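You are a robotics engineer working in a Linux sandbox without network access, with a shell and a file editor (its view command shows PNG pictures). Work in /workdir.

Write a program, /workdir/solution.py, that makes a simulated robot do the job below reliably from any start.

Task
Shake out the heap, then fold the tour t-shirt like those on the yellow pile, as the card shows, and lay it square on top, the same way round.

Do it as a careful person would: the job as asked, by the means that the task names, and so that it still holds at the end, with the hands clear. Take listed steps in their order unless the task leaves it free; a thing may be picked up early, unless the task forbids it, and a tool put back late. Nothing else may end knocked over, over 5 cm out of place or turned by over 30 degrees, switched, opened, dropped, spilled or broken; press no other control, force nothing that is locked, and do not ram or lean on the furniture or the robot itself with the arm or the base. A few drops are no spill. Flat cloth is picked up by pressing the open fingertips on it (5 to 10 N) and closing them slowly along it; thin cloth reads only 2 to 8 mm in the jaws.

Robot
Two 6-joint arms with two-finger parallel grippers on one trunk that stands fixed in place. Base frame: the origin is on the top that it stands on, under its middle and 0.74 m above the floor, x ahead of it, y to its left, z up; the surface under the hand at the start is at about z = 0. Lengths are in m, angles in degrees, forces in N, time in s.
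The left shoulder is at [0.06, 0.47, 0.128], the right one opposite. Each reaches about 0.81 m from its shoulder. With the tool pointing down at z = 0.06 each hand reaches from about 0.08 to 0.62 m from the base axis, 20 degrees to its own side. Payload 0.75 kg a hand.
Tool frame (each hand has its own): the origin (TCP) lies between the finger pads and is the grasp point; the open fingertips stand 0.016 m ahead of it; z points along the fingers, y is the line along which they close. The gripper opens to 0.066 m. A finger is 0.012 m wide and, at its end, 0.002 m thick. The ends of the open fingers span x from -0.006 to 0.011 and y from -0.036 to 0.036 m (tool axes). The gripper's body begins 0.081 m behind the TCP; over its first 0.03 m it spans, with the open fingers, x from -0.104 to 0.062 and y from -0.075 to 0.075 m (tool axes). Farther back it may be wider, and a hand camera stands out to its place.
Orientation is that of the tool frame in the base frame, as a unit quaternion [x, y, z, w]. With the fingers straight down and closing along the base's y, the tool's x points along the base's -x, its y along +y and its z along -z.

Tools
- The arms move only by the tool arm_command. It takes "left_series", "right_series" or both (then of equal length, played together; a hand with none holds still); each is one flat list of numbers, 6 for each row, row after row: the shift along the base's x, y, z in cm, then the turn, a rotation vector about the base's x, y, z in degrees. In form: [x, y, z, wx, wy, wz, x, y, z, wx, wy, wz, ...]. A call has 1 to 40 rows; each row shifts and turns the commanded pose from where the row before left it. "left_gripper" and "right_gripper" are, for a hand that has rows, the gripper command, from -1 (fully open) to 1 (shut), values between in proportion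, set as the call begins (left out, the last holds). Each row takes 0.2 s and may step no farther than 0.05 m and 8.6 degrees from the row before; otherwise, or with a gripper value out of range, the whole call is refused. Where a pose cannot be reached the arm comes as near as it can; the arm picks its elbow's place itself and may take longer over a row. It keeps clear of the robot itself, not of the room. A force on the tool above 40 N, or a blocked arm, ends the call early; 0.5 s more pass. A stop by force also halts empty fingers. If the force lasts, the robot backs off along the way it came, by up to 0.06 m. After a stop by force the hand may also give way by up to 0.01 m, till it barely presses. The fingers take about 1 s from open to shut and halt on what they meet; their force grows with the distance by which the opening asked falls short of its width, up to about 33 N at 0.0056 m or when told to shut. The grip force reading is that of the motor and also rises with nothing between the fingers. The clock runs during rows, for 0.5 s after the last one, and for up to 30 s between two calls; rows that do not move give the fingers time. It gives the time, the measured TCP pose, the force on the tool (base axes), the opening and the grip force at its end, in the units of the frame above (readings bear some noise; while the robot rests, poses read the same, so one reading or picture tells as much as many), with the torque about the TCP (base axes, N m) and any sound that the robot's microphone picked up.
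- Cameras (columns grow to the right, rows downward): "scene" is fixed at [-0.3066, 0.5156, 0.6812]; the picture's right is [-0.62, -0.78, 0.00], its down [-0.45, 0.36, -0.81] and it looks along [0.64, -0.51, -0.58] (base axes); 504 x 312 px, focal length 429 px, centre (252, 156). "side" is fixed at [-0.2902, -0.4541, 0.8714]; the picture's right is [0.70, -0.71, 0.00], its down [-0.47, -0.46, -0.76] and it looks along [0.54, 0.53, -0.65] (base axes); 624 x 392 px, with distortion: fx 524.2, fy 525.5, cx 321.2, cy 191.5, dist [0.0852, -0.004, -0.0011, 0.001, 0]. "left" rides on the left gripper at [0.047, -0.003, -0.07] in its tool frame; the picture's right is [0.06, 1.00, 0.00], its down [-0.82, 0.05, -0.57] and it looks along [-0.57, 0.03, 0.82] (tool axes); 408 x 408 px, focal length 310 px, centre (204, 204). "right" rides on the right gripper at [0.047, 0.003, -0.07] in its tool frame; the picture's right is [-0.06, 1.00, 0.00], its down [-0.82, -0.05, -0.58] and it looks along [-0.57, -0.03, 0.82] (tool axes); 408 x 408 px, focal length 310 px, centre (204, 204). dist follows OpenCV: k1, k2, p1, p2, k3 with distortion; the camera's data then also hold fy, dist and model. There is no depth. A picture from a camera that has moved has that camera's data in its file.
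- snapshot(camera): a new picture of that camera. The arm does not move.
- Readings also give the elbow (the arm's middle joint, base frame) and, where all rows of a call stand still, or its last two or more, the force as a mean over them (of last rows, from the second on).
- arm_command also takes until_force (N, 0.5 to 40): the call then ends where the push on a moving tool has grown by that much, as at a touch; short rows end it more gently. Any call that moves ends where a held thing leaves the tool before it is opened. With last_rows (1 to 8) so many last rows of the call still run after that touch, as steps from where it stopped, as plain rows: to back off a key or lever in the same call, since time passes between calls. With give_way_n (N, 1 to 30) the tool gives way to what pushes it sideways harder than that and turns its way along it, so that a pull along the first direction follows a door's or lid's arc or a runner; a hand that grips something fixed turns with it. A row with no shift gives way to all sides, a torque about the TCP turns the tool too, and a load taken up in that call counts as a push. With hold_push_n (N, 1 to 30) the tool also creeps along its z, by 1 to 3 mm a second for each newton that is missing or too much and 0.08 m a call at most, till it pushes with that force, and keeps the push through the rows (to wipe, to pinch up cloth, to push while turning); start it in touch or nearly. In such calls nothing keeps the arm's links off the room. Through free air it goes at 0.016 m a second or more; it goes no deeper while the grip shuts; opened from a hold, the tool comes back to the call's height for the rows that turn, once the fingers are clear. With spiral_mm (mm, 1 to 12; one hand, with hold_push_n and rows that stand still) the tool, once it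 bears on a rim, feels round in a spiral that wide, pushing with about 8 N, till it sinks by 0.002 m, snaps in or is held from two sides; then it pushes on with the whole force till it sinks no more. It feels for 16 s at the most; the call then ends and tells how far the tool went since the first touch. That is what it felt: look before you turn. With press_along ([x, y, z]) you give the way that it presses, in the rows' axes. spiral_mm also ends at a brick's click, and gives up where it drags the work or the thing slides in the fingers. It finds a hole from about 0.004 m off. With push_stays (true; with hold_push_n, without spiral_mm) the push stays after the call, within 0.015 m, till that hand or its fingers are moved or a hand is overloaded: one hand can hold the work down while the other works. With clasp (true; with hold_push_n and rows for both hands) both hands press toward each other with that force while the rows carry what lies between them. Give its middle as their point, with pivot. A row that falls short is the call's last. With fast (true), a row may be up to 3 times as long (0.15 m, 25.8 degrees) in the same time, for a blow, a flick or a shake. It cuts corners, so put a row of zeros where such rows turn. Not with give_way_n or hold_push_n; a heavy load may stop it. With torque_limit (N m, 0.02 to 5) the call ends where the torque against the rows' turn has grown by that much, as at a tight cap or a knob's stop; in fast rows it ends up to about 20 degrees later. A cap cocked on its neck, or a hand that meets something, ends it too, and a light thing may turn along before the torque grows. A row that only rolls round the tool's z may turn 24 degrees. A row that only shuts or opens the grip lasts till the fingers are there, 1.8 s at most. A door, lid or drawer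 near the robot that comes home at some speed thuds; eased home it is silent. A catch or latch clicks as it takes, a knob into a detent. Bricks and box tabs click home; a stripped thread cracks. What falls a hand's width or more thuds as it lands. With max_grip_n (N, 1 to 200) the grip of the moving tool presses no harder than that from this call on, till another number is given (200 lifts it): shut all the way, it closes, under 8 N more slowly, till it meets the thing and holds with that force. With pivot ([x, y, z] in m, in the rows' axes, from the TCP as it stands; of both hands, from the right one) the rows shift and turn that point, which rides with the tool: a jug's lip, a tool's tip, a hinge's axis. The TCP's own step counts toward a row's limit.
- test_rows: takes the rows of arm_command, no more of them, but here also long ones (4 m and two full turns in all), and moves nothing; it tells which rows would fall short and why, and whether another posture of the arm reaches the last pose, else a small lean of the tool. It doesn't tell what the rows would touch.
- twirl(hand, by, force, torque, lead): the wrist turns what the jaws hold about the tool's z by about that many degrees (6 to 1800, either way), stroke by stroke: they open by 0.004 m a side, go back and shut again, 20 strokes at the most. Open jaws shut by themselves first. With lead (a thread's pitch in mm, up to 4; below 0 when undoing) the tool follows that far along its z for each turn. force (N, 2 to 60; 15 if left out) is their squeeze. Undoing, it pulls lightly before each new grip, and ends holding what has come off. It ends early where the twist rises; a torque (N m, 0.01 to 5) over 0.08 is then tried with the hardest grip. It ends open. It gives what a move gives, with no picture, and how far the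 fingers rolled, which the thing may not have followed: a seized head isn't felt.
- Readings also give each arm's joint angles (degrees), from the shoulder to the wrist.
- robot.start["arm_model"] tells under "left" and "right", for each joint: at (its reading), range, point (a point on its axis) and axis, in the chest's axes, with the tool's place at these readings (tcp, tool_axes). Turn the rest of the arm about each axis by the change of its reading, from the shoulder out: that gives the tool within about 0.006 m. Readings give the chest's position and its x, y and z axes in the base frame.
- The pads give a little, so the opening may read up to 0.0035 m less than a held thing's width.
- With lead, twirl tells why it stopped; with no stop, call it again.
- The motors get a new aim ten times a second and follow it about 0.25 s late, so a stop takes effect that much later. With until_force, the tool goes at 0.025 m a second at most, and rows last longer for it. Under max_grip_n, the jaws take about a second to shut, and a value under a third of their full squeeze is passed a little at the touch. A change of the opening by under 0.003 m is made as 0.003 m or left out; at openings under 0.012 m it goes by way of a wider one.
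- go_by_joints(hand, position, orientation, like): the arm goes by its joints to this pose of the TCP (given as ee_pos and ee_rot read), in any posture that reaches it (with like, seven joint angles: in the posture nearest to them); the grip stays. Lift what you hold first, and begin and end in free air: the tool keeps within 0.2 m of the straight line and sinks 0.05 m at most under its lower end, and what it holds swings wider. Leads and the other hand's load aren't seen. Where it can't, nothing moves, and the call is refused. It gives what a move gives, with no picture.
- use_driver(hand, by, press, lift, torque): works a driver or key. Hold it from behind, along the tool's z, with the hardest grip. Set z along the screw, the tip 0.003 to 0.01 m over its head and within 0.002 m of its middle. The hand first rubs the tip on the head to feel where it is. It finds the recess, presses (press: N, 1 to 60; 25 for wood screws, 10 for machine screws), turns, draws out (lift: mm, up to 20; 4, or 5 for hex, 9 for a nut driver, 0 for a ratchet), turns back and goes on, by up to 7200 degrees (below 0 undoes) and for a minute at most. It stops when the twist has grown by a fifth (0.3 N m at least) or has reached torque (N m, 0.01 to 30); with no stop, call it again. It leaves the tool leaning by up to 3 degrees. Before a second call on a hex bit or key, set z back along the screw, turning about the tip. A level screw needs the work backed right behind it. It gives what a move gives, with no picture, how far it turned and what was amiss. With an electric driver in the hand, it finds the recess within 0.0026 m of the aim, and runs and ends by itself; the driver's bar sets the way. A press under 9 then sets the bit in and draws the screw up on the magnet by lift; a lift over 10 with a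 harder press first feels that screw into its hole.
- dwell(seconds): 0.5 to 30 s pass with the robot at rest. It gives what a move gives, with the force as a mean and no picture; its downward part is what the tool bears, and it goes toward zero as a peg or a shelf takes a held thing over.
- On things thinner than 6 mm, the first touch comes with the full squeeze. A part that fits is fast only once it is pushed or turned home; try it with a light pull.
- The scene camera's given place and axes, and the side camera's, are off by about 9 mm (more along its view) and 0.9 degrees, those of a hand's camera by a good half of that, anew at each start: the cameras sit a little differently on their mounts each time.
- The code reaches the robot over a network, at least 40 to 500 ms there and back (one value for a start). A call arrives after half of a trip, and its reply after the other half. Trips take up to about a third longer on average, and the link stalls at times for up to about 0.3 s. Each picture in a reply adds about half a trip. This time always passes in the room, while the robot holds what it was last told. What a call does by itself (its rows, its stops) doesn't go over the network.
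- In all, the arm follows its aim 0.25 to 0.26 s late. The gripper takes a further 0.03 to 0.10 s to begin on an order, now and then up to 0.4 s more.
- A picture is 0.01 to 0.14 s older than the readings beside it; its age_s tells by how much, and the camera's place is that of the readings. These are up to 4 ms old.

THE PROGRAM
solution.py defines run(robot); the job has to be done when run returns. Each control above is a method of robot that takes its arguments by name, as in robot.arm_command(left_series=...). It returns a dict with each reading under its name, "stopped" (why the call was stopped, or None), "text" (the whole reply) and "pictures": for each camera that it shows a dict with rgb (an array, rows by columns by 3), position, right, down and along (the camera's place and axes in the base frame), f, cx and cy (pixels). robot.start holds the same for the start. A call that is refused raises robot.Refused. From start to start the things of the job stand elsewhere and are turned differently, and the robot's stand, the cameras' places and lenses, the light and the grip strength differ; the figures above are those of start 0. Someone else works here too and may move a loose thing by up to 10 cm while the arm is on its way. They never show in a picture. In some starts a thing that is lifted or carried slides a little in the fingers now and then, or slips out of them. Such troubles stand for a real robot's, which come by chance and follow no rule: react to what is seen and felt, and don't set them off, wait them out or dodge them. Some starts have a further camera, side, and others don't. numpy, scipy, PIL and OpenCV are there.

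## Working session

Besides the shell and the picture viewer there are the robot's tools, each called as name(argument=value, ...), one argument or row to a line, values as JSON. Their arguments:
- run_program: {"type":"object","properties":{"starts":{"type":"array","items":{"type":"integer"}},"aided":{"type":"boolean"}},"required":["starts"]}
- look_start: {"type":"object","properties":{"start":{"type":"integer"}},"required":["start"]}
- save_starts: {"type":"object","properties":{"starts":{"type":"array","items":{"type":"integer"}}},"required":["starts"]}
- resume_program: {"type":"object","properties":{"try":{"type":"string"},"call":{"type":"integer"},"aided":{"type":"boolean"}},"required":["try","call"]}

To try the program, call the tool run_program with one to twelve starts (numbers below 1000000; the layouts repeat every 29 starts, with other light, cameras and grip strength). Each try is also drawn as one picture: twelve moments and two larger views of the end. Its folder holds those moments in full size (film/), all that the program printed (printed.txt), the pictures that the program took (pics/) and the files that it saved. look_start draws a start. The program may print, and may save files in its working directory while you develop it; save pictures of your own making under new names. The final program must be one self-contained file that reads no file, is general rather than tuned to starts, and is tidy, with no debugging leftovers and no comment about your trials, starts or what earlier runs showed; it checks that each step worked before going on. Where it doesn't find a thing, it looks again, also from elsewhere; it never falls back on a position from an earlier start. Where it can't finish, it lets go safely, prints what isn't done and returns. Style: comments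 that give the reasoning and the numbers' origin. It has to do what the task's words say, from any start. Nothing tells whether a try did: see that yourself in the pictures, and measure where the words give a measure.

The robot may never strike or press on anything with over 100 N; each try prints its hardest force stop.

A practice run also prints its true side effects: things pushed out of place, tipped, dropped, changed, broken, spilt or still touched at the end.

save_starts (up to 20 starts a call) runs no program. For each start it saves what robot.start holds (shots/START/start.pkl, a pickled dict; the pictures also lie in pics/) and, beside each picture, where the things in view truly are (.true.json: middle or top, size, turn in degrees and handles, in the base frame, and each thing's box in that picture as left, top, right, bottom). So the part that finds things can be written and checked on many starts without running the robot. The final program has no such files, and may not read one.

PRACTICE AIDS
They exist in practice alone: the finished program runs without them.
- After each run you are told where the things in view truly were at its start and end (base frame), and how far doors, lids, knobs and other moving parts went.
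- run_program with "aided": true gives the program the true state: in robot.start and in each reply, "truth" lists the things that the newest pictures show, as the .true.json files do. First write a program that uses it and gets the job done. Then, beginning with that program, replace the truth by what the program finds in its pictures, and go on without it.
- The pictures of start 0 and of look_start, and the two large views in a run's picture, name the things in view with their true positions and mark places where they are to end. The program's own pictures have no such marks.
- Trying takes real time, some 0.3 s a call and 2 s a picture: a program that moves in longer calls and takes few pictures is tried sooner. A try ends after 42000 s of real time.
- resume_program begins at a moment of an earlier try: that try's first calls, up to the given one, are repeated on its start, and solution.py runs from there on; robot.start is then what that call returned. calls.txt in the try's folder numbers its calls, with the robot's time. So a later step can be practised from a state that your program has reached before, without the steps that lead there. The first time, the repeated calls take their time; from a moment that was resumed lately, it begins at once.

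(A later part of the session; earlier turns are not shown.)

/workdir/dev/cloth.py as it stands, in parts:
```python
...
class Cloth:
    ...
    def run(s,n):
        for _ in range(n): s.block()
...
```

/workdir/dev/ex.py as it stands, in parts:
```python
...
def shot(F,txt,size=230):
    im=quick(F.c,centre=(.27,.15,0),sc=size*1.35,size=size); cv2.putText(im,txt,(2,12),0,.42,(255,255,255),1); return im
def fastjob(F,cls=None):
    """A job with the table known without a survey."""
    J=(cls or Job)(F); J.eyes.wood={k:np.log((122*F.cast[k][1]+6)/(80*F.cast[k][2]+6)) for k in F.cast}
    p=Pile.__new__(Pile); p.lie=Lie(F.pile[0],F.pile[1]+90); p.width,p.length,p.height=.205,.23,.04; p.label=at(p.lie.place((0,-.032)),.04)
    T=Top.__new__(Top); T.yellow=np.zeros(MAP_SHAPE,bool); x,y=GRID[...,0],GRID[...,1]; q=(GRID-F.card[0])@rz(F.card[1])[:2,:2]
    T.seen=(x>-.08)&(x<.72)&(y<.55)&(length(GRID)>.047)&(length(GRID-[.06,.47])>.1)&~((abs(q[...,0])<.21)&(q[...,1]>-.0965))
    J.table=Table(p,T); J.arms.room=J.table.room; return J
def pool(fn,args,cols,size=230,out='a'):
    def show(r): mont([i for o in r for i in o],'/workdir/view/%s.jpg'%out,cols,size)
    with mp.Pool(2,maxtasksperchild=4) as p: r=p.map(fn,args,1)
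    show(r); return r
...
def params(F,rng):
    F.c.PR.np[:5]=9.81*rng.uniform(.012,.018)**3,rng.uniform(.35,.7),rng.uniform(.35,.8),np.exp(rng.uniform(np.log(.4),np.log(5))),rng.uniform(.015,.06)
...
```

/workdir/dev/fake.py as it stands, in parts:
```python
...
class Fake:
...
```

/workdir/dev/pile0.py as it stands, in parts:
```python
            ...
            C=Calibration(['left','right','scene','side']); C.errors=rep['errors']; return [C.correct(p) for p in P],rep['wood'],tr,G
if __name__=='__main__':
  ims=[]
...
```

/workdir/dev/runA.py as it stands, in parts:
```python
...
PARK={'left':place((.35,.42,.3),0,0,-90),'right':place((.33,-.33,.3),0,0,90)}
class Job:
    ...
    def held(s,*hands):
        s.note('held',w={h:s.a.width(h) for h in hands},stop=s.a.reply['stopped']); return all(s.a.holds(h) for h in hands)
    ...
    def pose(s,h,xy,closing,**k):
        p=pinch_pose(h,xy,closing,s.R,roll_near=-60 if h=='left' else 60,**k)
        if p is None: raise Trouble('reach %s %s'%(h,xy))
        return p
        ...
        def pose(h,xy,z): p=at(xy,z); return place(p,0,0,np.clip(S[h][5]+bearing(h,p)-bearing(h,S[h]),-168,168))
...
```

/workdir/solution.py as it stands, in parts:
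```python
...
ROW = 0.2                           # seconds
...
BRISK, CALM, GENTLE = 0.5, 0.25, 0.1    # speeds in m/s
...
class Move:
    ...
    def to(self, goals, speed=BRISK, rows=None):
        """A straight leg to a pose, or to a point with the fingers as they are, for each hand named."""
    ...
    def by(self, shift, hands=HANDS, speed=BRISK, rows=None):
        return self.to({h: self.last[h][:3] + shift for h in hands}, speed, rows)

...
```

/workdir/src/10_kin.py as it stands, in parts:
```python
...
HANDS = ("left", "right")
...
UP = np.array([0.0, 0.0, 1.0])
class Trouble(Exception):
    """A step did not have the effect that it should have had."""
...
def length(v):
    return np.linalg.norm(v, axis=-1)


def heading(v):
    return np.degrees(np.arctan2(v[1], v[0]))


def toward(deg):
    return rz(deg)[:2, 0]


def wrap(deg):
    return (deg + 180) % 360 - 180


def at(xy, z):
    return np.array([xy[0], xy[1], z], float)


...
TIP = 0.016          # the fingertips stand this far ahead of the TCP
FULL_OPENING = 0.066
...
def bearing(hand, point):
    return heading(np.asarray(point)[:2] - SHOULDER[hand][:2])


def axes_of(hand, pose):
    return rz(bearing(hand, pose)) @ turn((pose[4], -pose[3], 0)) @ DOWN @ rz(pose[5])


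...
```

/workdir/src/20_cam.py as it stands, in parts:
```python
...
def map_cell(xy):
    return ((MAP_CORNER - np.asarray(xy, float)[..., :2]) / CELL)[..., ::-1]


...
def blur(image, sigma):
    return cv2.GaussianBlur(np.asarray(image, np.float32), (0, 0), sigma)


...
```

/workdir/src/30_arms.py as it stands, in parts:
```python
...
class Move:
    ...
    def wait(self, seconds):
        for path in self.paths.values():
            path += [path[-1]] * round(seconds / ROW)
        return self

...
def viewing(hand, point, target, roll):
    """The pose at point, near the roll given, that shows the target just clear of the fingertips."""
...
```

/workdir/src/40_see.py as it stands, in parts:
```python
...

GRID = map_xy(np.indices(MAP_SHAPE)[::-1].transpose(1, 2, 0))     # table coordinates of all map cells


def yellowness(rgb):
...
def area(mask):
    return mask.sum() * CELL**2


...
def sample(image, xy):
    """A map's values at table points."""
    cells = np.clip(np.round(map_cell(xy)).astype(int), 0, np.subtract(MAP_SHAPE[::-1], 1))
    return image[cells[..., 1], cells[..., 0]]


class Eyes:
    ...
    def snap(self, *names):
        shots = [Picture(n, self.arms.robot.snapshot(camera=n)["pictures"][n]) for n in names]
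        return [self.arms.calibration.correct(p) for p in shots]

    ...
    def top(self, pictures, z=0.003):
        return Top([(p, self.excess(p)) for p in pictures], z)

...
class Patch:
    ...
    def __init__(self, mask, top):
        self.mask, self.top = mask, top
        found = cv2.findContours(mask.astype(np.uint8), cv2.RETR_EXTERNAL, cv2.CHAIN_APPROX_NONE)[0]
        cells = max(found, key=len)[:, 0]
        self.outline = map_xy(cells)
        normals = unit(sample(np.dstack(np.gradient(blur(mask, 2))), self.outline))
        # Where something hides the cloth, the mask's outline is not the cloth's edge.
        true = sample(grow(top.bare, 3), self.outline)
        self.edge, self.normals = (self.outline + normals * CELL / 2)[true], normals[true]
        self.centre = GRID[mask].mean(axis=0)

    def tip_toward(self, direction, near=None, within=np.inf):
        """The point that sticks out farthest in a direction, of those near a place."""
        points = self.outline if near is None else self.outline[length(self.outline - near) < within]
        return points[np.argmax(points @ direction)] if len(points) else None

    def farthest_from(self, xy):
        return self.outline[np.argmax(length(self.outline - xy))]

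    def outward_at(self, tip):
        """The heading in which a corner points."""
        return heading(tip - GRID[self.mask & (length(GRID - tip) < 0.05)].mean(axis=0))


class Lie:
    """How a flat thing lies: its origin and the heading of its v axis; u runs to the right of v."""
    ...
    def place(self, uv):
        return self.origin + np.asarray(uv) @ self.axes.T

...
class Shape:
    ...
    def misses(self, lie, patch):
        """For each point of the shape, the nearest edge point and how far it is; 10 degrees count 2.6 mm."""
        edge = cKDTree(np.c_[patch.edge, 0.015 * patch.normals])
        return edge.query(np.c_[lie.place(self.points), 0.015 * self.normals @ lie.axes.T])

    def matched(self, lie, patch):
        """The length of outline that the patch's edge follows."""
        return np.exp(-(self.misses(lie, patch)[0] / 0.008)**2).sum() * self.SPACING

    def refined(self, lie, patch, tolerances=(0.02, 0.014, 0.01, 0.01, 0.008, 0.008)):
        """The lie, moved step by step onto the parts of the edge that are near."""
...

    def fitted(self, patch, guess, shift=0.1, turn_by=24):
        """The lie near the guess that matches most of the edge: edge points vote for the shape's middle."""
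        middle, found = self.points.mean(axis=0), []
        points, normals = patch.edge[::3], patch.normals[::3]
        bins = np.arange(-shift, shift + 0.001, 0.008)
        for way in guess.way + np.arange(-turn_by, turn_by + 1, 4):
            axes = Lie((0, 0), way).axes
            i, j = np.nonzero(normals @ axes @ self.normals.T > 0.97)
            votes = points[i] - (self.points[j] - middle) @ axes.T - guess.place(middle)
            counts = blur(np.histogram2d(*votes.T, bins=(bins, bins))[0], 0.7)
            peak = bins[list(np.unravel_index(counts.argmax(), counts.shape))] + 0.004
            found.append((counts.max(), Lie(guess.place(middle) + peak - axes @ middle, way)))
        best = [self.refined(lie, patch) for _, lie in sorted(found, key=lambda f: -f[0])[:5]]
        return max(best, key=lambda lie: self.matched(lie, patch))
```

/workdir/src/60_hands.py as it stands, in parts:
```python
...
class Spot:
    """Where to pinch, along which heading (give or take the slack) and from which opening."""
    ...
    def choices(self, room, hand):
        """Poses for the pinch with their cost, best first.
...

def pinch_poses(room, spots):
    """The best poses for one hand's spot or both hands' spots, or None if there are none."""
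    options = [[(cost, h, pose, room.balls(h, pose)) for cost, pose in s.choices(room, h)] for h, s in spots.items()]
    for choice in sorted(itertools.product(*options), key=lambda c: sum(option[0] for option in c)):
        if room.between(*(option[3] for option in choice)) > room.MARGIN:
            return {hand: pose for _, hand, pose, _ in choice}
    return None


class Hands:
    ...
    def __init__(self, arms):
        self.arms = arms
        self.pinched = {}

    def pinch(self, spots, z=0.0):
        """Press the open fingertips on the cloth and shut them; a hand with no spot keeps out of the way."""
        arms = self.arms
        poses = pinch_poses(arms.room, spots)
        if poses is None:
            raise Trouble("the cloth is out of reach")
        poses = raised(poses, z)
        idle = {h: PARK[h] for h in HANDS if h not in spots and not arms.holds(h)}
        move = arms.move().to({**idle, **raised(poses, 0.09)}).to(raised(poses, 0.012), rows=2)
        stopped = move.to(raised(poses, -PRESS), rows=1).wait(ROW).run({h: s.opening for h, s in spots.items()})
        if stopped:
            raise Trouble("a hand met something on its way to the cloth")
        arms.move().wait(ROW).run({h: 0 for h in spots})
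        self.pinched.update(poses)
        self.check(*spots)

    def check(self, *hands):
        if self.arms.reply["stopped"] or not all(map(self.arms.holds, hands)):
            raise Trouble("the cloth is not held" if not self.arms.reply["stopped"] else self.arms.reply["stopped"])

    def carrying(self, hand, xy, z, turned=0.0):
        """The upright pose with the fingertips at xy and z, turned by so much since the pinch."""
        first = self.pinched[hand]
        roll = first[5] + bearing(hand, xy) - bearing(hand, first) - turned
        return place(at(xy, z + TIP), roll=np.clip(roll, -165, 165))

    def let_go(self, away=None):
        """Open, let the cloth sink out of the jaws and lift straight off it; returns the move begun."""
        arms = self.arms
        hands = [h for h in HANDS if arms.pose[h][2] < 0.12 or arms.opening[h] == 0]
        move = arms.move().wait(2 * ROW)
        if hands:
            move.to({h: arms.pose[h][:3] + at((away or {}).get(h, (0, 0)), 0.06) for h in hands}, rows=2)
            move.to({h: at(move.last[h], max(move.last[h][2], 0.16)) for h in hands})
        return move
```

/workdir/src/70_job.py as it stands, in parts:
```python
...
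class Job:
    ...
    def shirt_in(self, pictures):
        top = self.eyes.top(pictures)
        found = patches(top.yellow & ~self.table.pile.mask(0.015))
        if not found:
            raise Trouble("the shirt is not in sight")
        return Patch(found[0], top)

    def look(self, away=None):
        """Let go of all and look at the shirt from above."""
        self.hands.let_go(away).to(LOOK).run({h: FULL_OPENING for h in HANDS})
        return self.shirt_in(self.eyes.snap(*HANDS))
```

View /workdir/view/a.jpg

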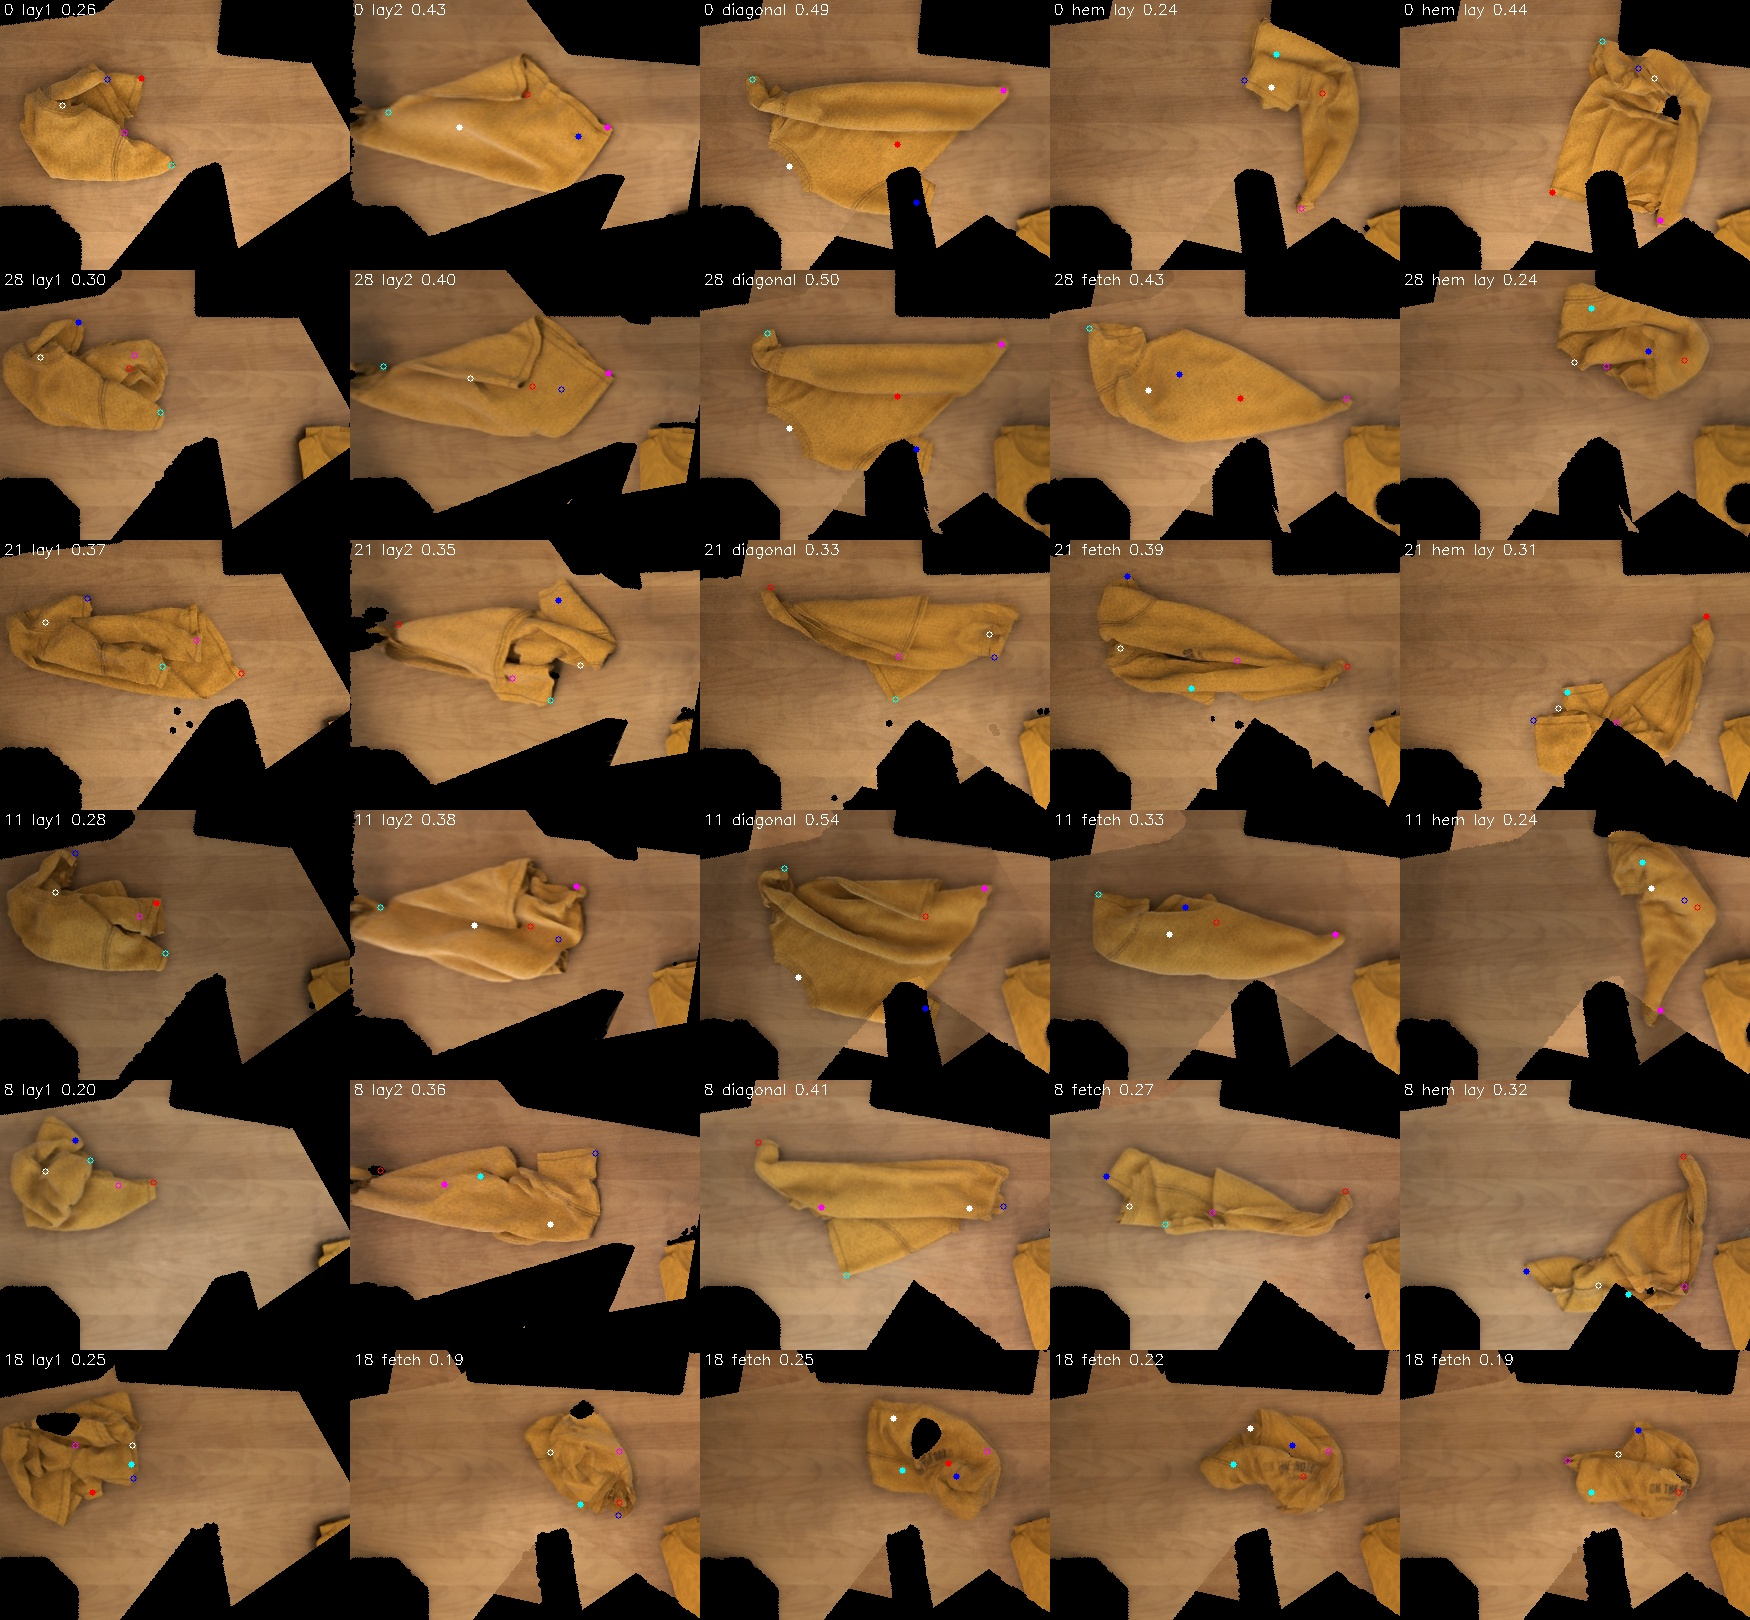

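View /workdir/start0/pics/000_scene.png

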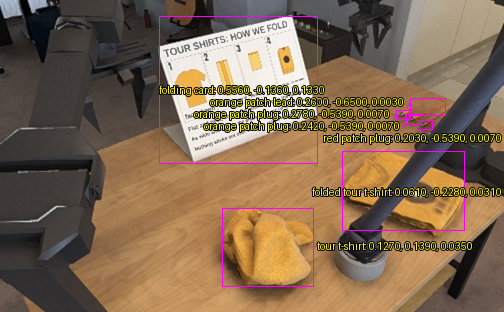

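```bash
cd /workdir
python3 - <<'E'
import re
p='/workdir/src/40_see.py'; s=open(p).read()
i=s.index('    def fitted(')
s=s[:i]+'''    def fitted(self, patch, ways):
        """The lie, of about these headings, that matches most of the edge.

        Each edge point votes for where the shape's middle would be if it were
        a point of the shape with the same normal.
        """
        middle, found = self.points.mean(axis=0), []
        points, normals = patch.edge[::3], patch.normals[::3]
        bins = np.arange(-0.24, 0.241, 0.008)
        for way in ways:
            axes = Lie((0, 0), way).axes
            i, j = np.nonzero(normals @ axes @ self.normals.T > 0.97)
            votes = points[i] - (self.points[j] - middle) @ axes.T - patch.centre
            counts = blur(np.histogram2d(*votes.T, bins=(bins, bins))[0], 0.7)
            peak = bins[list(np.unravel_index(counts.argmax(), counts.shape))] + 0.004
            found.append((counts.max(), Lie(patch.centre + peak - axes @ middle, way)))
        best = [self.refined(lie, patch) for _, lie in sorted(found, key=lambda f: -f[0])[:12]]
        return max(best, key=lambda lie: self.matched(lie, patch))
'''
s=s.replace('''        self.centre = GRID[mask].mean(axis=0)
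''','''        self.centre = GRID[mask].mean(axis=0)
        self.search = cKDTree(np.c_[self.edge, NORMAL_WEIGHT * self.normals])
''').replace('''        """For each point of the shape, the nearest edge point and how far it is; 10 degrees count 2.6 mm."""
        edge = cKDTree(np.c_[patch.edge, 0.015 * patch.normals])
        return edge.query(np.c_[lie.place(self.points), 0.015 * self.normals @ lie.axes.T])
''','''        """For each point of the shape, how far the nearest edge point is, and which it is."""
        return patch.search.query(np.c_[lie.place(self.points), NORMAL_WEIGHT * self.normals @ lie.axes.T])
''').replace('''table coordinates of all map cells
''','''table coordinates of all map cells
NORMAL_WEIGHT = 0.015     # when outlines are compared, 10 degrees between them count as 2.6 mm
''')
open(p,'w').write(s)
p='/workdir/src/60_hands.py'; s=open(p).read()
s=s.replace('''        self.pinched.update(poses)
''','''        self.pinched = dict(arms.pose)
        self.held = {h: (p[:3] + TIP * axes_of(h, p)[:, 2])[:2] for h, p in self.pinched.items()}
''').replace('''        self.pinched = {}
''','''        self.pinched, self.held = {}, {}      # the poses and the fingertips' places at the last pinch
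''').replace('''    def let_go(''','''    def pair(self, centre, way, span, z, tilt=0.0):
        """Poses for both hands, the left one lying toward way from the right one and higher by tilt."""
        turned = wrap(way - heading(self.held["left"] - self.held["right"]))
        return {h: self.carrying(h, centre + k * span * toward(way), z + k * tilt, turned)
                for h, k in zip(HANDS, (0.5, -0.5))}

    def let_go(''')
s=s.replace('''def pinch_poses(''','''def bound_for(spots, ends):
    """Tell the spots of both hands where they will be carried to."""
    turned = wrap(heading(ends["left"] - ends["right"]) - heading(spots["left"].xy - spots["right"].xy))
    for hand, spot in spots.items():
        spot.unroll = turned - bearing(hand, ends[hand]) + bearing(hand, spot.xy)
    return spots


def pinch_poses(''')
open(p,'w').write(s)
E
cat > src/72_spread.py <<'E'
# --------------------------------------------------------------- spreading

CORNER_INSET, CORNER_OPENING = 0.018, 0.045     # the fingertips land just beside a square corner's edges
OUTWARD = {"right": -45, "left": 13}            # where hem corner and sleeve tip point, in u and v
CORNER = {"right": HEM, "left": SLEEVE}
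# Laying down by two hands, row by row: the share of the way that is made, and the height as a share
# of the hanging length. The hands swing back, come down while the cloth's lower end is still swinging
# out behind them, and then draw the rest forward over it.
LAYING = np.array([[0.0, 1.15], [0.0, 0.96], [0.0, 0.77], [0.09, 0.66], [0.23, 0.55], [0.36, 0.43], [0.5, 0.31],
                   [0.65, 0.23], [0.82, 0.17], [0.98, 0.11], [1.0, 0.03]])


def corner_spot(patch, tip, slack=45):
    outward = patch.outward_at(tip)
    return Spot(tip - CORNER_INSET * toward(outward), outward + 90, CORNER_OPENING, slack)


class Spread:
    """What is seen of the shirt: the lie of its flat part, and which corners lie open."""

    def __init__(self, patch):
        self.patch = patch
        self.lie = SHIRT.fitted(patch, range(0, 360, 4))
        self.misses = SHIRT.misses(self.lie, patch)[0]
        self.matched = SHIRT.matched(self.lie, patch)

    def corner(self, hand, side):
        """The tip that stands for a corner, and how well it does, from 0 to 1."""
        uv = CORNER[hand] * (side, 1)
        outward = self.lie.axes @ (toward(OUTWARD[hand]) * (side, 1))
        tip = self.patch.tip_toward(outward, self.lie.place(uv), 0.07)
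        if tip is None:
            return None, 0.0
        ring = tip + 0.035 * np.array([toward(a) for a in range(0, 360, 6)])
        angle = 6 * sample(~self.patch.top.bare, ring).sum()
        return tip, np.exp(-(length(tip - self.lie.place(uv)) / 0.05)**2) * np.clip((170 - angle) / 60, 0, 1)


class Spreader:
    """Gets the shirt from a heap to lying flat and face down."""

    def __init__(self, job):
        self.job, self.arms, self.hands, self.table = job, job.arms, job.hands, job.table

    def free_x(self, y, gap):
        """How far ahead a thing may be at y if it is to keep this gap from the card."""
        xs = np.arange(0.36, 0.62, 0.005)
        blocked = sample(self.table.space, np.c_[xs, np.full(len(xs), y)]) < 0
        return (xs[blocked.argmax()] if blocked.any() else xs[-1]) - gap

    def trail(self, far, goals=None):
        """Hang the shirt from the left hand, shake it and lay it down in a long trail toward +y."""
        first = np.array([min(0.33, self.free_x(0, 0.16)), -0.06])
        way = np.array([first[0] + 0.03, far]) - first
        roll = np.clip(self.arms.pose["left"][5], -120, 0)
        move = self.arms.move().by(UP * 0.07, ["left"], CALM)
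        move.to({"left": place(at(first, 0.57), 40, 0, roll), "right": PARK["right"]})
        for _ in range(2):
            move.by(-UP * 0.13, ["left"], rows=1).by(UP * 0.13, ["left"], rows=1)
        move.wait(2 * ROW).to({"left": place(at(first + 0.15 * way, 0.42), 30, 0, roll)})
        move.to({"left": place(at(first + 0.5 * way, 0.2), 0, 0, roll)})
        move.to({"left": at(first + 0.87 * way, 0.07), **(goals or {})}).to({"left": at(first + way, 0.035)}, CALM).run()
        self.hands.check("left")

    def shake_out(self, heap, height):
        self.hands.pinch({"left": Spot(heap.centre, 0, FULL_OPENING, 90)}, height)
        self.trail(0.44)

    def lay(self, ends, depth):
        """Hang the shirt from both hands, shake it and lay it down forward; it hangs down by depth."""
        hands = self.hands
        line, last = ends["left"] - ends["right"], (ends["left"] + ends["right"]) / 2
        span, first = length(line), np.array([last[0] - depth - 0.02, 0.13])
        high = np.array([0.32, 0.15])
        now = hands.held["left"] - hands.held["right"]
        move = self.arms.move().by(UP * 0.07, speed=CALM)
        move.to(hands.pair((high + (hands.held["left"] + hands.held["right"]) / 2) / 2, 88 + wrap(heading(now) - 88) / 3,
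                           min(span, length(now)), 0.6 * depth))
        move.to(hands.pair(high, 88, span, 1.14 * depth))
        for _ in range(2):
            move.by(-UP * 0.1, rows=1).by(UP * 0.1, rows=1)
        move.wait(3 * ROW).run()
        hands.check(*HANDS)
        move = self.arms.move()
        for k, (made, height) in enumerate(LAYING):
            way = 95 + (heading(line) - 95) * min(made * (2.5 - 1.5 * made), 1)
            move.to(hands.pair(first + made * (last - first), way, span, height * depth, 0.065 * (1 - made) * height),
                    rows=1 if k else 4)
        move.run()
        hands.check(*HANDS)

    def stretch(self, spot):
        """From one corner to the farthest one, and lay the shirt down stretched between them."""
        hands = self.hands
        hands.pinch({"left": spot})
        self.trail(0.55, {"right": viewing("right", np.array([0.32, -0.14, 0.28]), np.array([0.33, 0.03, 0]), -35)})
        cone = self.job.shirt_in(self.job.eyes.snap("right"))
        hands.pinch({"right": corner_spot(cone, cone.farthest_from(self.arms.pose["left"][:2]), 60)})
        span = min(length(hands.held["left"] - hands.held["right"]) + 0.015, length(SLEEVE + HEM * (1, -1)) - 0.03)
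        right = np.array([min(0.43, self.free_x(-0.06, 0.085)), -0.06])
        self.lay({"right": right, "left": right + span * toward(84)}, 0.35)

    def side_spots(self, seen, side):
        """Spots at the hem corner and sleeve tip of one side, and where they are to end."""
        inner = {h: CORNER[h] - CORNER_INSET * toward(OUTWARD[h]) for h in HANDS}
        ends = {h: self.table.layout.place(inner[h]) for h in HANDS}
        return bound_for({h: corner_spot(seen.patch, seen.corner(h, side)[0]) for h in HANDS}, ends), ends

    def lay_by_side(self, seen, side):
        spots, ends = self.side_spots(seen, side)
        self.hands.pinch(spots)
        self.lay(ends, SLEEVE[0] + HEM[0])
E
cat > dev/s1.py <<'E'
from ex import *
def view(sp,txt,F=None):
    im=sp.patch.top.rgb[...,::-1].clip(0,255).astype(np.uint8).copy(); P=map_cell(sp.lie.place(SHIRT.points)).round().astype(int)
    for p,m in zip(P,sp.misses): cv2.circle(im,tuple(p.tolist()),1,(255,255,255) if m<.008 else (255,0,0),-1)
    for h in HANDS:
        for s in(1,-1):
            t,q=sp.corner(h,s)
            if t is not None and q>.05: c=tuple(map_cell(t).round().astype(int).tolist()); cv2.circle(im,c,4,(0,0,255) if h=='right' else (0,255,0),1); cv2.putText(im,'%d'%(q*9.99),(c[0]+5,c[1]),0,.45,(0,255,255),1)
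    im=im[80:410,60:440].copy(); cv2.putText(im,txt+' m%.2f a%.2f'%(sp.matched,area(sp.patch.mask)/.177),(3,14),0,.5,(255,255,255),1); return im
def one(n):
    F=Fake(n%29,n//29,aided=False); J=fastjob(F); params(F,np.random.default_rng(n)); S=Spreader(J); ims=[]; t0=time.time()
    try:
        sh=J.look(); S.shake_out(sh,.03); e=J.arms.pose['left'][:2]; sh=J.look(); ims.append(view(Spread(sh),'%d'%n))
        S.stretch(corner_spot(sh,sh.farthest_from(e),90)); sp=Spread(J.look()); ims.append(view(sp,' '.join(F.grabs[-2:])))
        for i in range(3):
            q={s:min(sp.corner(h,s)[1] for h in HANDS) for s in(1,-1)}; ok=[s for s in sorted(q,key=lambda s:-q[s]) if q[s]>.3 and pinch_poses(J.arms.room,S.side_spots(sp,s)[0])]
            if ok: S.lay_by_side(sp,ok[0])
            else: S.stretch(corner_spot(sp.patch,max((sp.corner('left',s) for s in(1,-1)),key=lambda c:c[1])[0],90))
            sp=Spread(J.look()); ims.append(view(sp,('S ' if ok else 'C ')+' '.join(F.grabs[-2:])))
    except Exception as x: print(n,traceback.format_exc().split('\n')[-4:]); ims.append(cv2.resize(shot(F,'err'),(380,330)))
    print(n,'t %.0f wall %.0f'%(F.t,time.time()-t0),F.warn,flush=True); return (ims+[ims[0]*0]*5)[:5]
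if __name__=='__main__': pool(one,eval(sys.argv[1]),5,270)
E
cd dev; time python3 s1.py "[0,1,2,3,4,5]"
```

```text
0 ['    return heading(tip - GRID[self.mask & (length(GRID - tip) < 0.05)].mean(axis=0))', '                                                  ~~~~~^~~~~', "TypeError: unsupported operand type(s) for -: 'float' and 'NoneType'", '']
0 t 75 wall 27 {'left limit': (50.02, 67.5), 'left jump': (305.0, 66.3), 'left short': (0.166, 67.5), 'overstretch': (0.254, 65.8)}
1 t 119 wall 39 {'overstretch': (0.26, 110.1), 'left short': (0.167, 111.4), 'left limit': (50.445, 111.4), 'left jump': (305.0, 110.4)}
2 ['    return heading(tip - GRID[self.mask & (length(GRID - tip) < 0.05)].mean(axis=0))', '                                                  ~~~~~^~~~~', "TypeError: unsupported operand type(s) for -: 'float' and 'NoneType'", '']
2 t 46 wall 17 {'overstretch': (0.004, 37.6)}
3 ['  File "/workdir/src/60_hands.py", line 74, in check', '    raise Trouble("the cloth is not held" if not self.arms.reply["stopped"] else self.arms.reply["stopped"])', 'lib.Trouble: the cloth is not held', '']
3 t 32 wall 14 {}
5 t 93 wall 28 {'overstretch': (0.016, 57.9)}
4 ['    return heading(tip - GRID[self.mask & (length(GRID - tip) < 0.05)].mean(axis=0))', '                                                  ~~~~~^~~~~', "TypeError: unsupported operand type(s) for -: 'float' and 'NoneType'", '']
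4 t 100 wall 39 {'left jump': (305.0, 66.7), 'left short': (0.167, 39.0), 'left limit': (50.47, 39.0), 'overstretch': (0.267, 66.0), 'left own base': (0.009, 66.3)}
real	1m28.569s
user	2m52.639s
sys	0m0.399s
```

View /workdir/view/a.jpg

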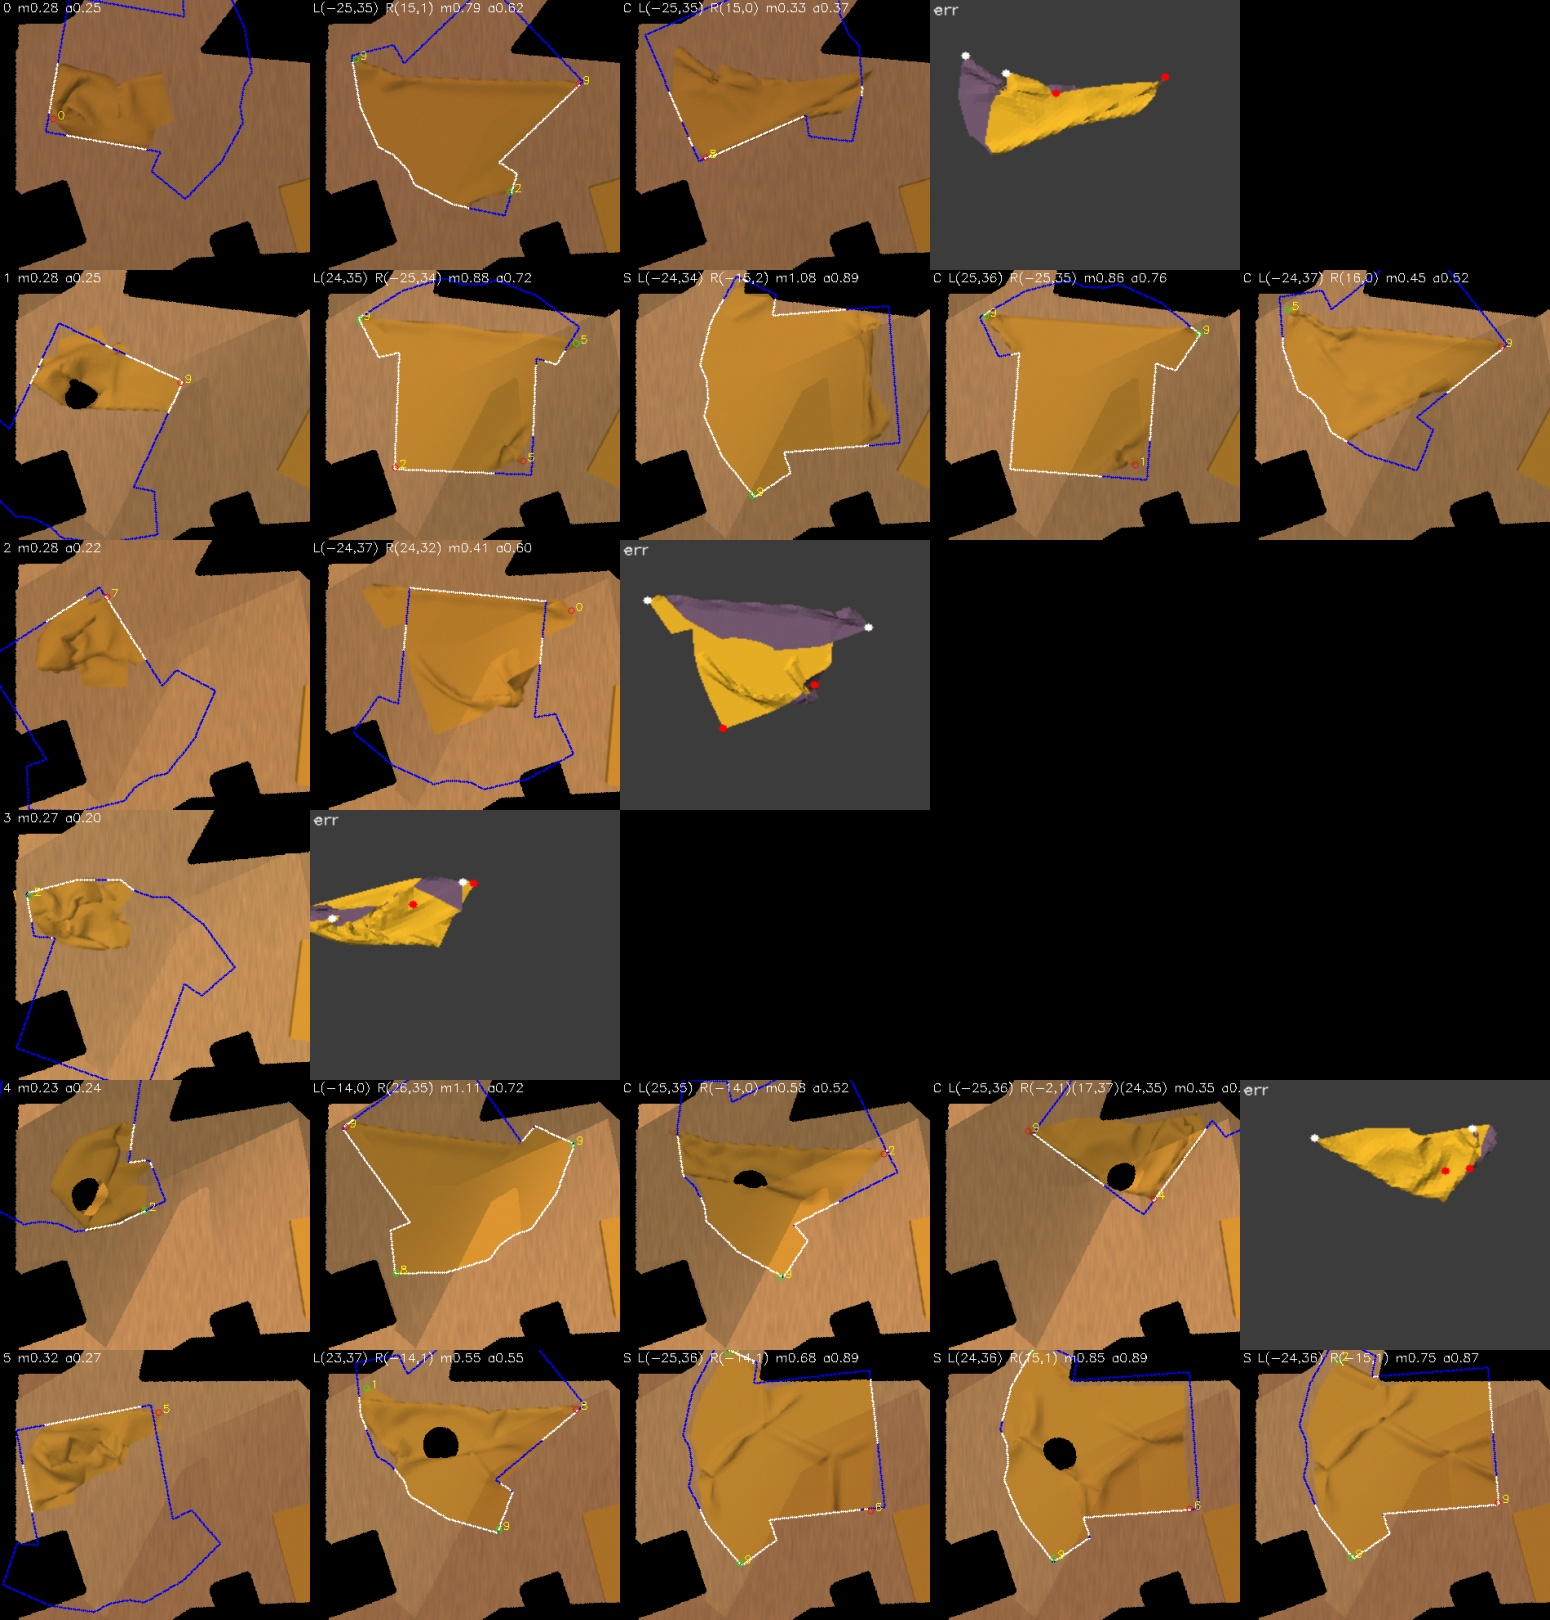

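```bash
cd /workdir; cat > src/72_spread.py <<'E'
# --------------------------------------------------------------- spreading

CORNER_INSET, CORNER_OPENING = 0.018, 0.045     # the fingertips land just beside a square corner's edges
# Of each side of the shirt, the right hand takes the hem corner and the left hand the sleeve tip.
CORNER = {"right": HEM, "left": SLEEVE}
OUTWARD = {"right": toward(-45), "left": toward(13)}
# Laying down by two hands, row by row: the share of the way that is made, and the height as a share
# of the hanging length. The hands swing back, come down while the cloth's lower end is still swinging
# out behind them, and then draw the rest forward over it.
LAYING = np.array([[0.0, 1.15], [0.0, 0.96], [0.0, 0.77], [0.09, 0.66], [0.23, 0.55], [0.36, 0.43], [0.5, 0.31],
                   [0.65, 0.23], [0.82, 0.17], [0.98, 0.11], [1.0, 0.03]])


def corner_spot(patch, tip, slack=45):
    outward = patch.outward_at(tip)
    return Spot(tip - CORNER_INSET * toward(outward), outward + 90, CORNER_OPENING, slack)


class Spread:
    """What is seen of the shirt: how its flat part lies, and how well its corners show."""

    def __init__(self, patch):
        self.patch = patch
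        self.lie = SHIRT.fitted(patch, range(0, 360, 4))
        self.misses = SHIRT.misses(self.lie, patch)[0]
        self.matched = SHIRT.matched(self.lie, patch)
        self.tips, self.showing = {}, {}
        for key in itertools.product(HANDS, (1, -1)):
            self.tips[key], self.showing[key] = self.corner(*key)

    def corner(self, hand, side):
        """The tip that stands for a corner, and from 0 to 1 how near and how pointed it is."""
        due = self.lie.place(CORNER[hand] * (side, 1))
        tip = self.patch.tip_toward(self.lie.axes @ (OUTWARD[hand] * (side, 1)), due, 0.09)
        if tip is None:
            return due, 0.0
        angle = 6 * sample(self.patch.mask, tip + 0.035 * np.array([toward(a) for a in range(0, 360, 6)])).sum()
        return tip, np.exp(-(length(tip - due) / 0.06)**2) * np.clip((190 - angle) / 90, 0, 1)


class Spreader:
    """Gets the shirt from a heap to lying flat and face down."""

    def __init__(self, job):
        self.job, self.arms, self.hands, self.table = job, job.arms, job.hands, job.table

    def free_x(self, y, gap):
        """How far ahead a thing may be at y if it is to keep this gap from the card."""
        xs = np.arange(0.36, 0.62, 0.005)
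        blocked = sample(self.table.space, np.c_[xs, np.full(len(xs), y)]) < 0
        return (xs[blocked.argmax()] if blocked.any() else xs[-1]) - gap

    def trail(self, far, goals=None):
        """Hang the shirt from the left hand, shake it and lay it down in a long trail toward +y."""
        first = np.array([min(0.33, self.free_x(0, 0.16)), -0.06])
        way = np.array([first[0] + 0.03, far]) - first
        roll = np.clip(self.arms.pose["left"][5], -120, 0)
        move = self.arms.move().by(UP * 0.07, ["left"], CALM)
        move.to({"left": place(at(first, 0.57), 40, 0, roll), "right": PARK["right"]})
        for _ in range(2):
            move.by(-UP * 0.13, ["left"], rows=1).by(UP * 0.13, ["left"], rows=1)
        move.wait(2 * ROW).to({"left": place(at(first + 0.15 * way, 0.42), 30, 0, roll)})
        move.to({"left": place(at(first + 0.5 * way, 0.2), 0, 0, roll)})
        move.to({"left": at(first + 0.87 * way, 0.07), **(goals or {})}).to({"left": at(first + way, 0.035)}, CALM).run()
        self.hands.check("left")

    def shake_out(self, heap, height):
        self.hands.pinch({"left": Spot(heap.centre, 0, FULL_OPENING, 90)}, height)
        self.trail(0.44)

    def lay(self, last, way, span, depth, first, first_way):
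        """Hang the shirt, depth long, from both hands, shake it and lay it down from first to last."""
        hands = self.hands
        high, line = np.array([0.32, 0.15]), hands.held["left"] - hands.held["right"]
        move = self.arms.move().by(UP * 0.07, speed=CALM)
        move.to(hands.pair((high + hands.held["right"] + line / 2) / 2, 88 + wrap(heading(line) - 88) / 3,
                           min(span, length(line)), 0.6 * depth))
        move.to(hands.pair(high, 88, span, 1.14 * depth))
        for _ in range(2):
            move.by(-UP * 0.1, rows=1).by(UP * 0.1, rows=1)
        move.wait(3 * ROW).run()
        hands.check(*HANDS)
        move = self.arms.move()
        for k, (made, height) in enumerate(LAYING):
            turned = first_way + (way - first_way) * min(made * (2.5 - 1.5 * made), 1)
            move.to(hands.pair(first + made * (last - first), turned, span, height * depth, 0.065 * (1 - made) * height),
                    rows=1 if k else 4)
        move.run()
        hands.check(*HANDS)

    def stretch(self, spot):
        """From one corner to the farthest one, and lay the shirt down stretched between them."""
        hands = self.hands
        hands.pinch({"left": spot})
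        self.trail(0.55, {"right": viewing("right", np.array([0.32, -0.14, 0.28]), np.array([0.33, 0.03, 0]), -35)})
        cone = self.job.shirt_in(self.job.eyes.snap("right"))
        hands.pinch({"right": corner_spot(cone, cone.farthest_from(hands.held["left"] * 0 + self.arms.pose["left"][:2]), 60)})
        span = min(length(hands.held["left"] - hands.held["right"]) + 0.015, length(SLEEVE + HEM * (1, -1)) - 0.03)
        last = np.array([min(0.42, self.free_x(-0.05, 0.085)), -0.05]) + span / 2 * toward(82)
        self.lay(last, 82, span, 0.35, np.array([0.16, 0.14]), 78)

    def side_spots(self, seen, side):
        """Spots at the hem corner and sleeve tip of one side, and where they are to end."""
        ends = {h: self.table.layout.place(CORNER[h] - CORNER_INSET * OUTWARD[h]) for h in HANDS}
        return bound_for({h: corner_spot(seen.patch, seen.tips[h, side]) for h in HANDS}, ends), ends

    def lay_by_side(self, spots, ends):
        self.hands.pinch(spots)
        line = ends["left"] - ends["right"]
        span = min(length(spots["left"].xy - spots["right"].xy) + 0.015, length(line))
        self.lay(ends["right"] + line / 2, heading(line), span, SLEEVE[0] + HEM[0], np.array([0.03, 0.13]), 95)

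    def step(self, seen, face_up, trailing):
        """One step toward flat: by a side if one shows, else from a sleeve, else from any tip."""
        room, patch = self.arms.room, seen.patch
        if seen.matched > 0.38:
            # Laid down by its near side the shirt turns over, by its far side it doesn't.
            wanted = np.sign(seen.lie.axes[0, 0]) * (-1 if face_up else 1)
            worth = {s: min(seen.showing[h, s] for h in HANDS) for s in (1, -1)}
            for side in sorted(worth, key=lambda s: -worth[s] * (1.6 if s == wanted else 1)):
                spots, ends = self.side_spots(seen, side)
                if worth[side] > 0.1 and pinch_poses(room, spots):
                    return self.lay_by_side(spots, ends)
            for side in sorted(worth, key=lambda s: -seen.showing["left", s]):
                spot = corner_spot(patch, seen.tips["left", side], 90)
                if seen.showing["left", side] > 0.3 and spot.choices(room, "left"):
                    return self.stretch(spot)
        tips = patch.edge[np.argsort(-length(patch.edge - (patch.centre if trailing is None else trailing)))]
        for tip in tips[::10]:
            spot = corner_spot(patch, tip, 90)
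            if spot.choices(room, "left"):
                return self.stretch(spot)
        raise Trouble("the shirt is out of reach")
E
sed -i 's/hands.held\["left"\] \* 0 + //' src/72_spread.py
python3 - <<'E'
p='/workdir/dev/s1.py'; s=open(p).read()
s=s[:s.index('def one(')]+'''def one(n):
    F=Fake(n%29,n//29,aided=False); J=fastjob(F); params(F,np.random.default_rng(n)); S=Spreader(J); ims=[]; t0=time.time()
    try:
        sh=J.look(); S.shake_out(sh,.03); e=J.arms.pose['left'][:2]; sp=Spread(J.look())
        for i in range(5):
            up=sample(sp.patch.top.yellow,sp.lie.place(PRINT))==0
            if sp.matched>1.5 and not up: break
            try: S.step(sp,up,e if i==0 else None)
            except Trouble as x: print(n,x)
            sp=Spread(J.look()); ims.append(view(sp,'%d '%n+' '.join(F.grabs[-2:])))
    except Exception as x: print(n,traceback.format_exc().split('\\n')[-4:]); ims.append(cv2.resize(shot(F,'err'),(380,330)))
    print(n,'t %.0f wall %.0f'%(F.t,time.time()-t0),J.table.layout.origin,J.table.layout.way,F.warn,flush=True); return (ims+[ims[0]*0]*5)[:5]
if __name__=='__main__': pool(one,eval(sys.argv[1]),5,250)
'''
s=s.replace('im[80:410,60:440]','im[70:400,60:440]')
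open(p,'w').write(s)
E
cd dev; time python3 s1.py "[0,1,2,3,4,5]"
```

```text
0 t 112 wall 31 [ 0.265 -0.08 ] 82 {'overstretch': (0.031, 55.4)}
1 t 112 wall 32 [ 0.305 -0.065] 94 {'right post': (0.018, 73.0), 'overstretch': (0.023, 105.6)}
2 t 110 wall 34 [ 0.305 -0.095] 90 {'overstretch': (0.019, 64.7)}
3 t 111 wall 35 [ 0.28 -0.09] 90 {'overstretch': (0.033, 104.8), 'right post': (0.032, 104.9)}
5 t 107 wall 33 [ 0.34 -0.04] 94 {'overstretch': (0.024, 84.2)}
4 t 119 wall 38 [ 0.295 -0.08 ] 90 {'overstretch': (0.02, 89.9)}/workdir/src/40_see.py:129: RuntimeWarning: Mean of empty slice.
  return heading(tip - GRID[self.mask & (length(GRID - tip) < 0.05)].mean(axis=0))
numpy/_core/_methods.py:136: RuntimeWarning: invalid value encountered in divide
  ret = um.true_divide(

real	1m49.553s
user	3m33.264s
sys	0m0.832s
```

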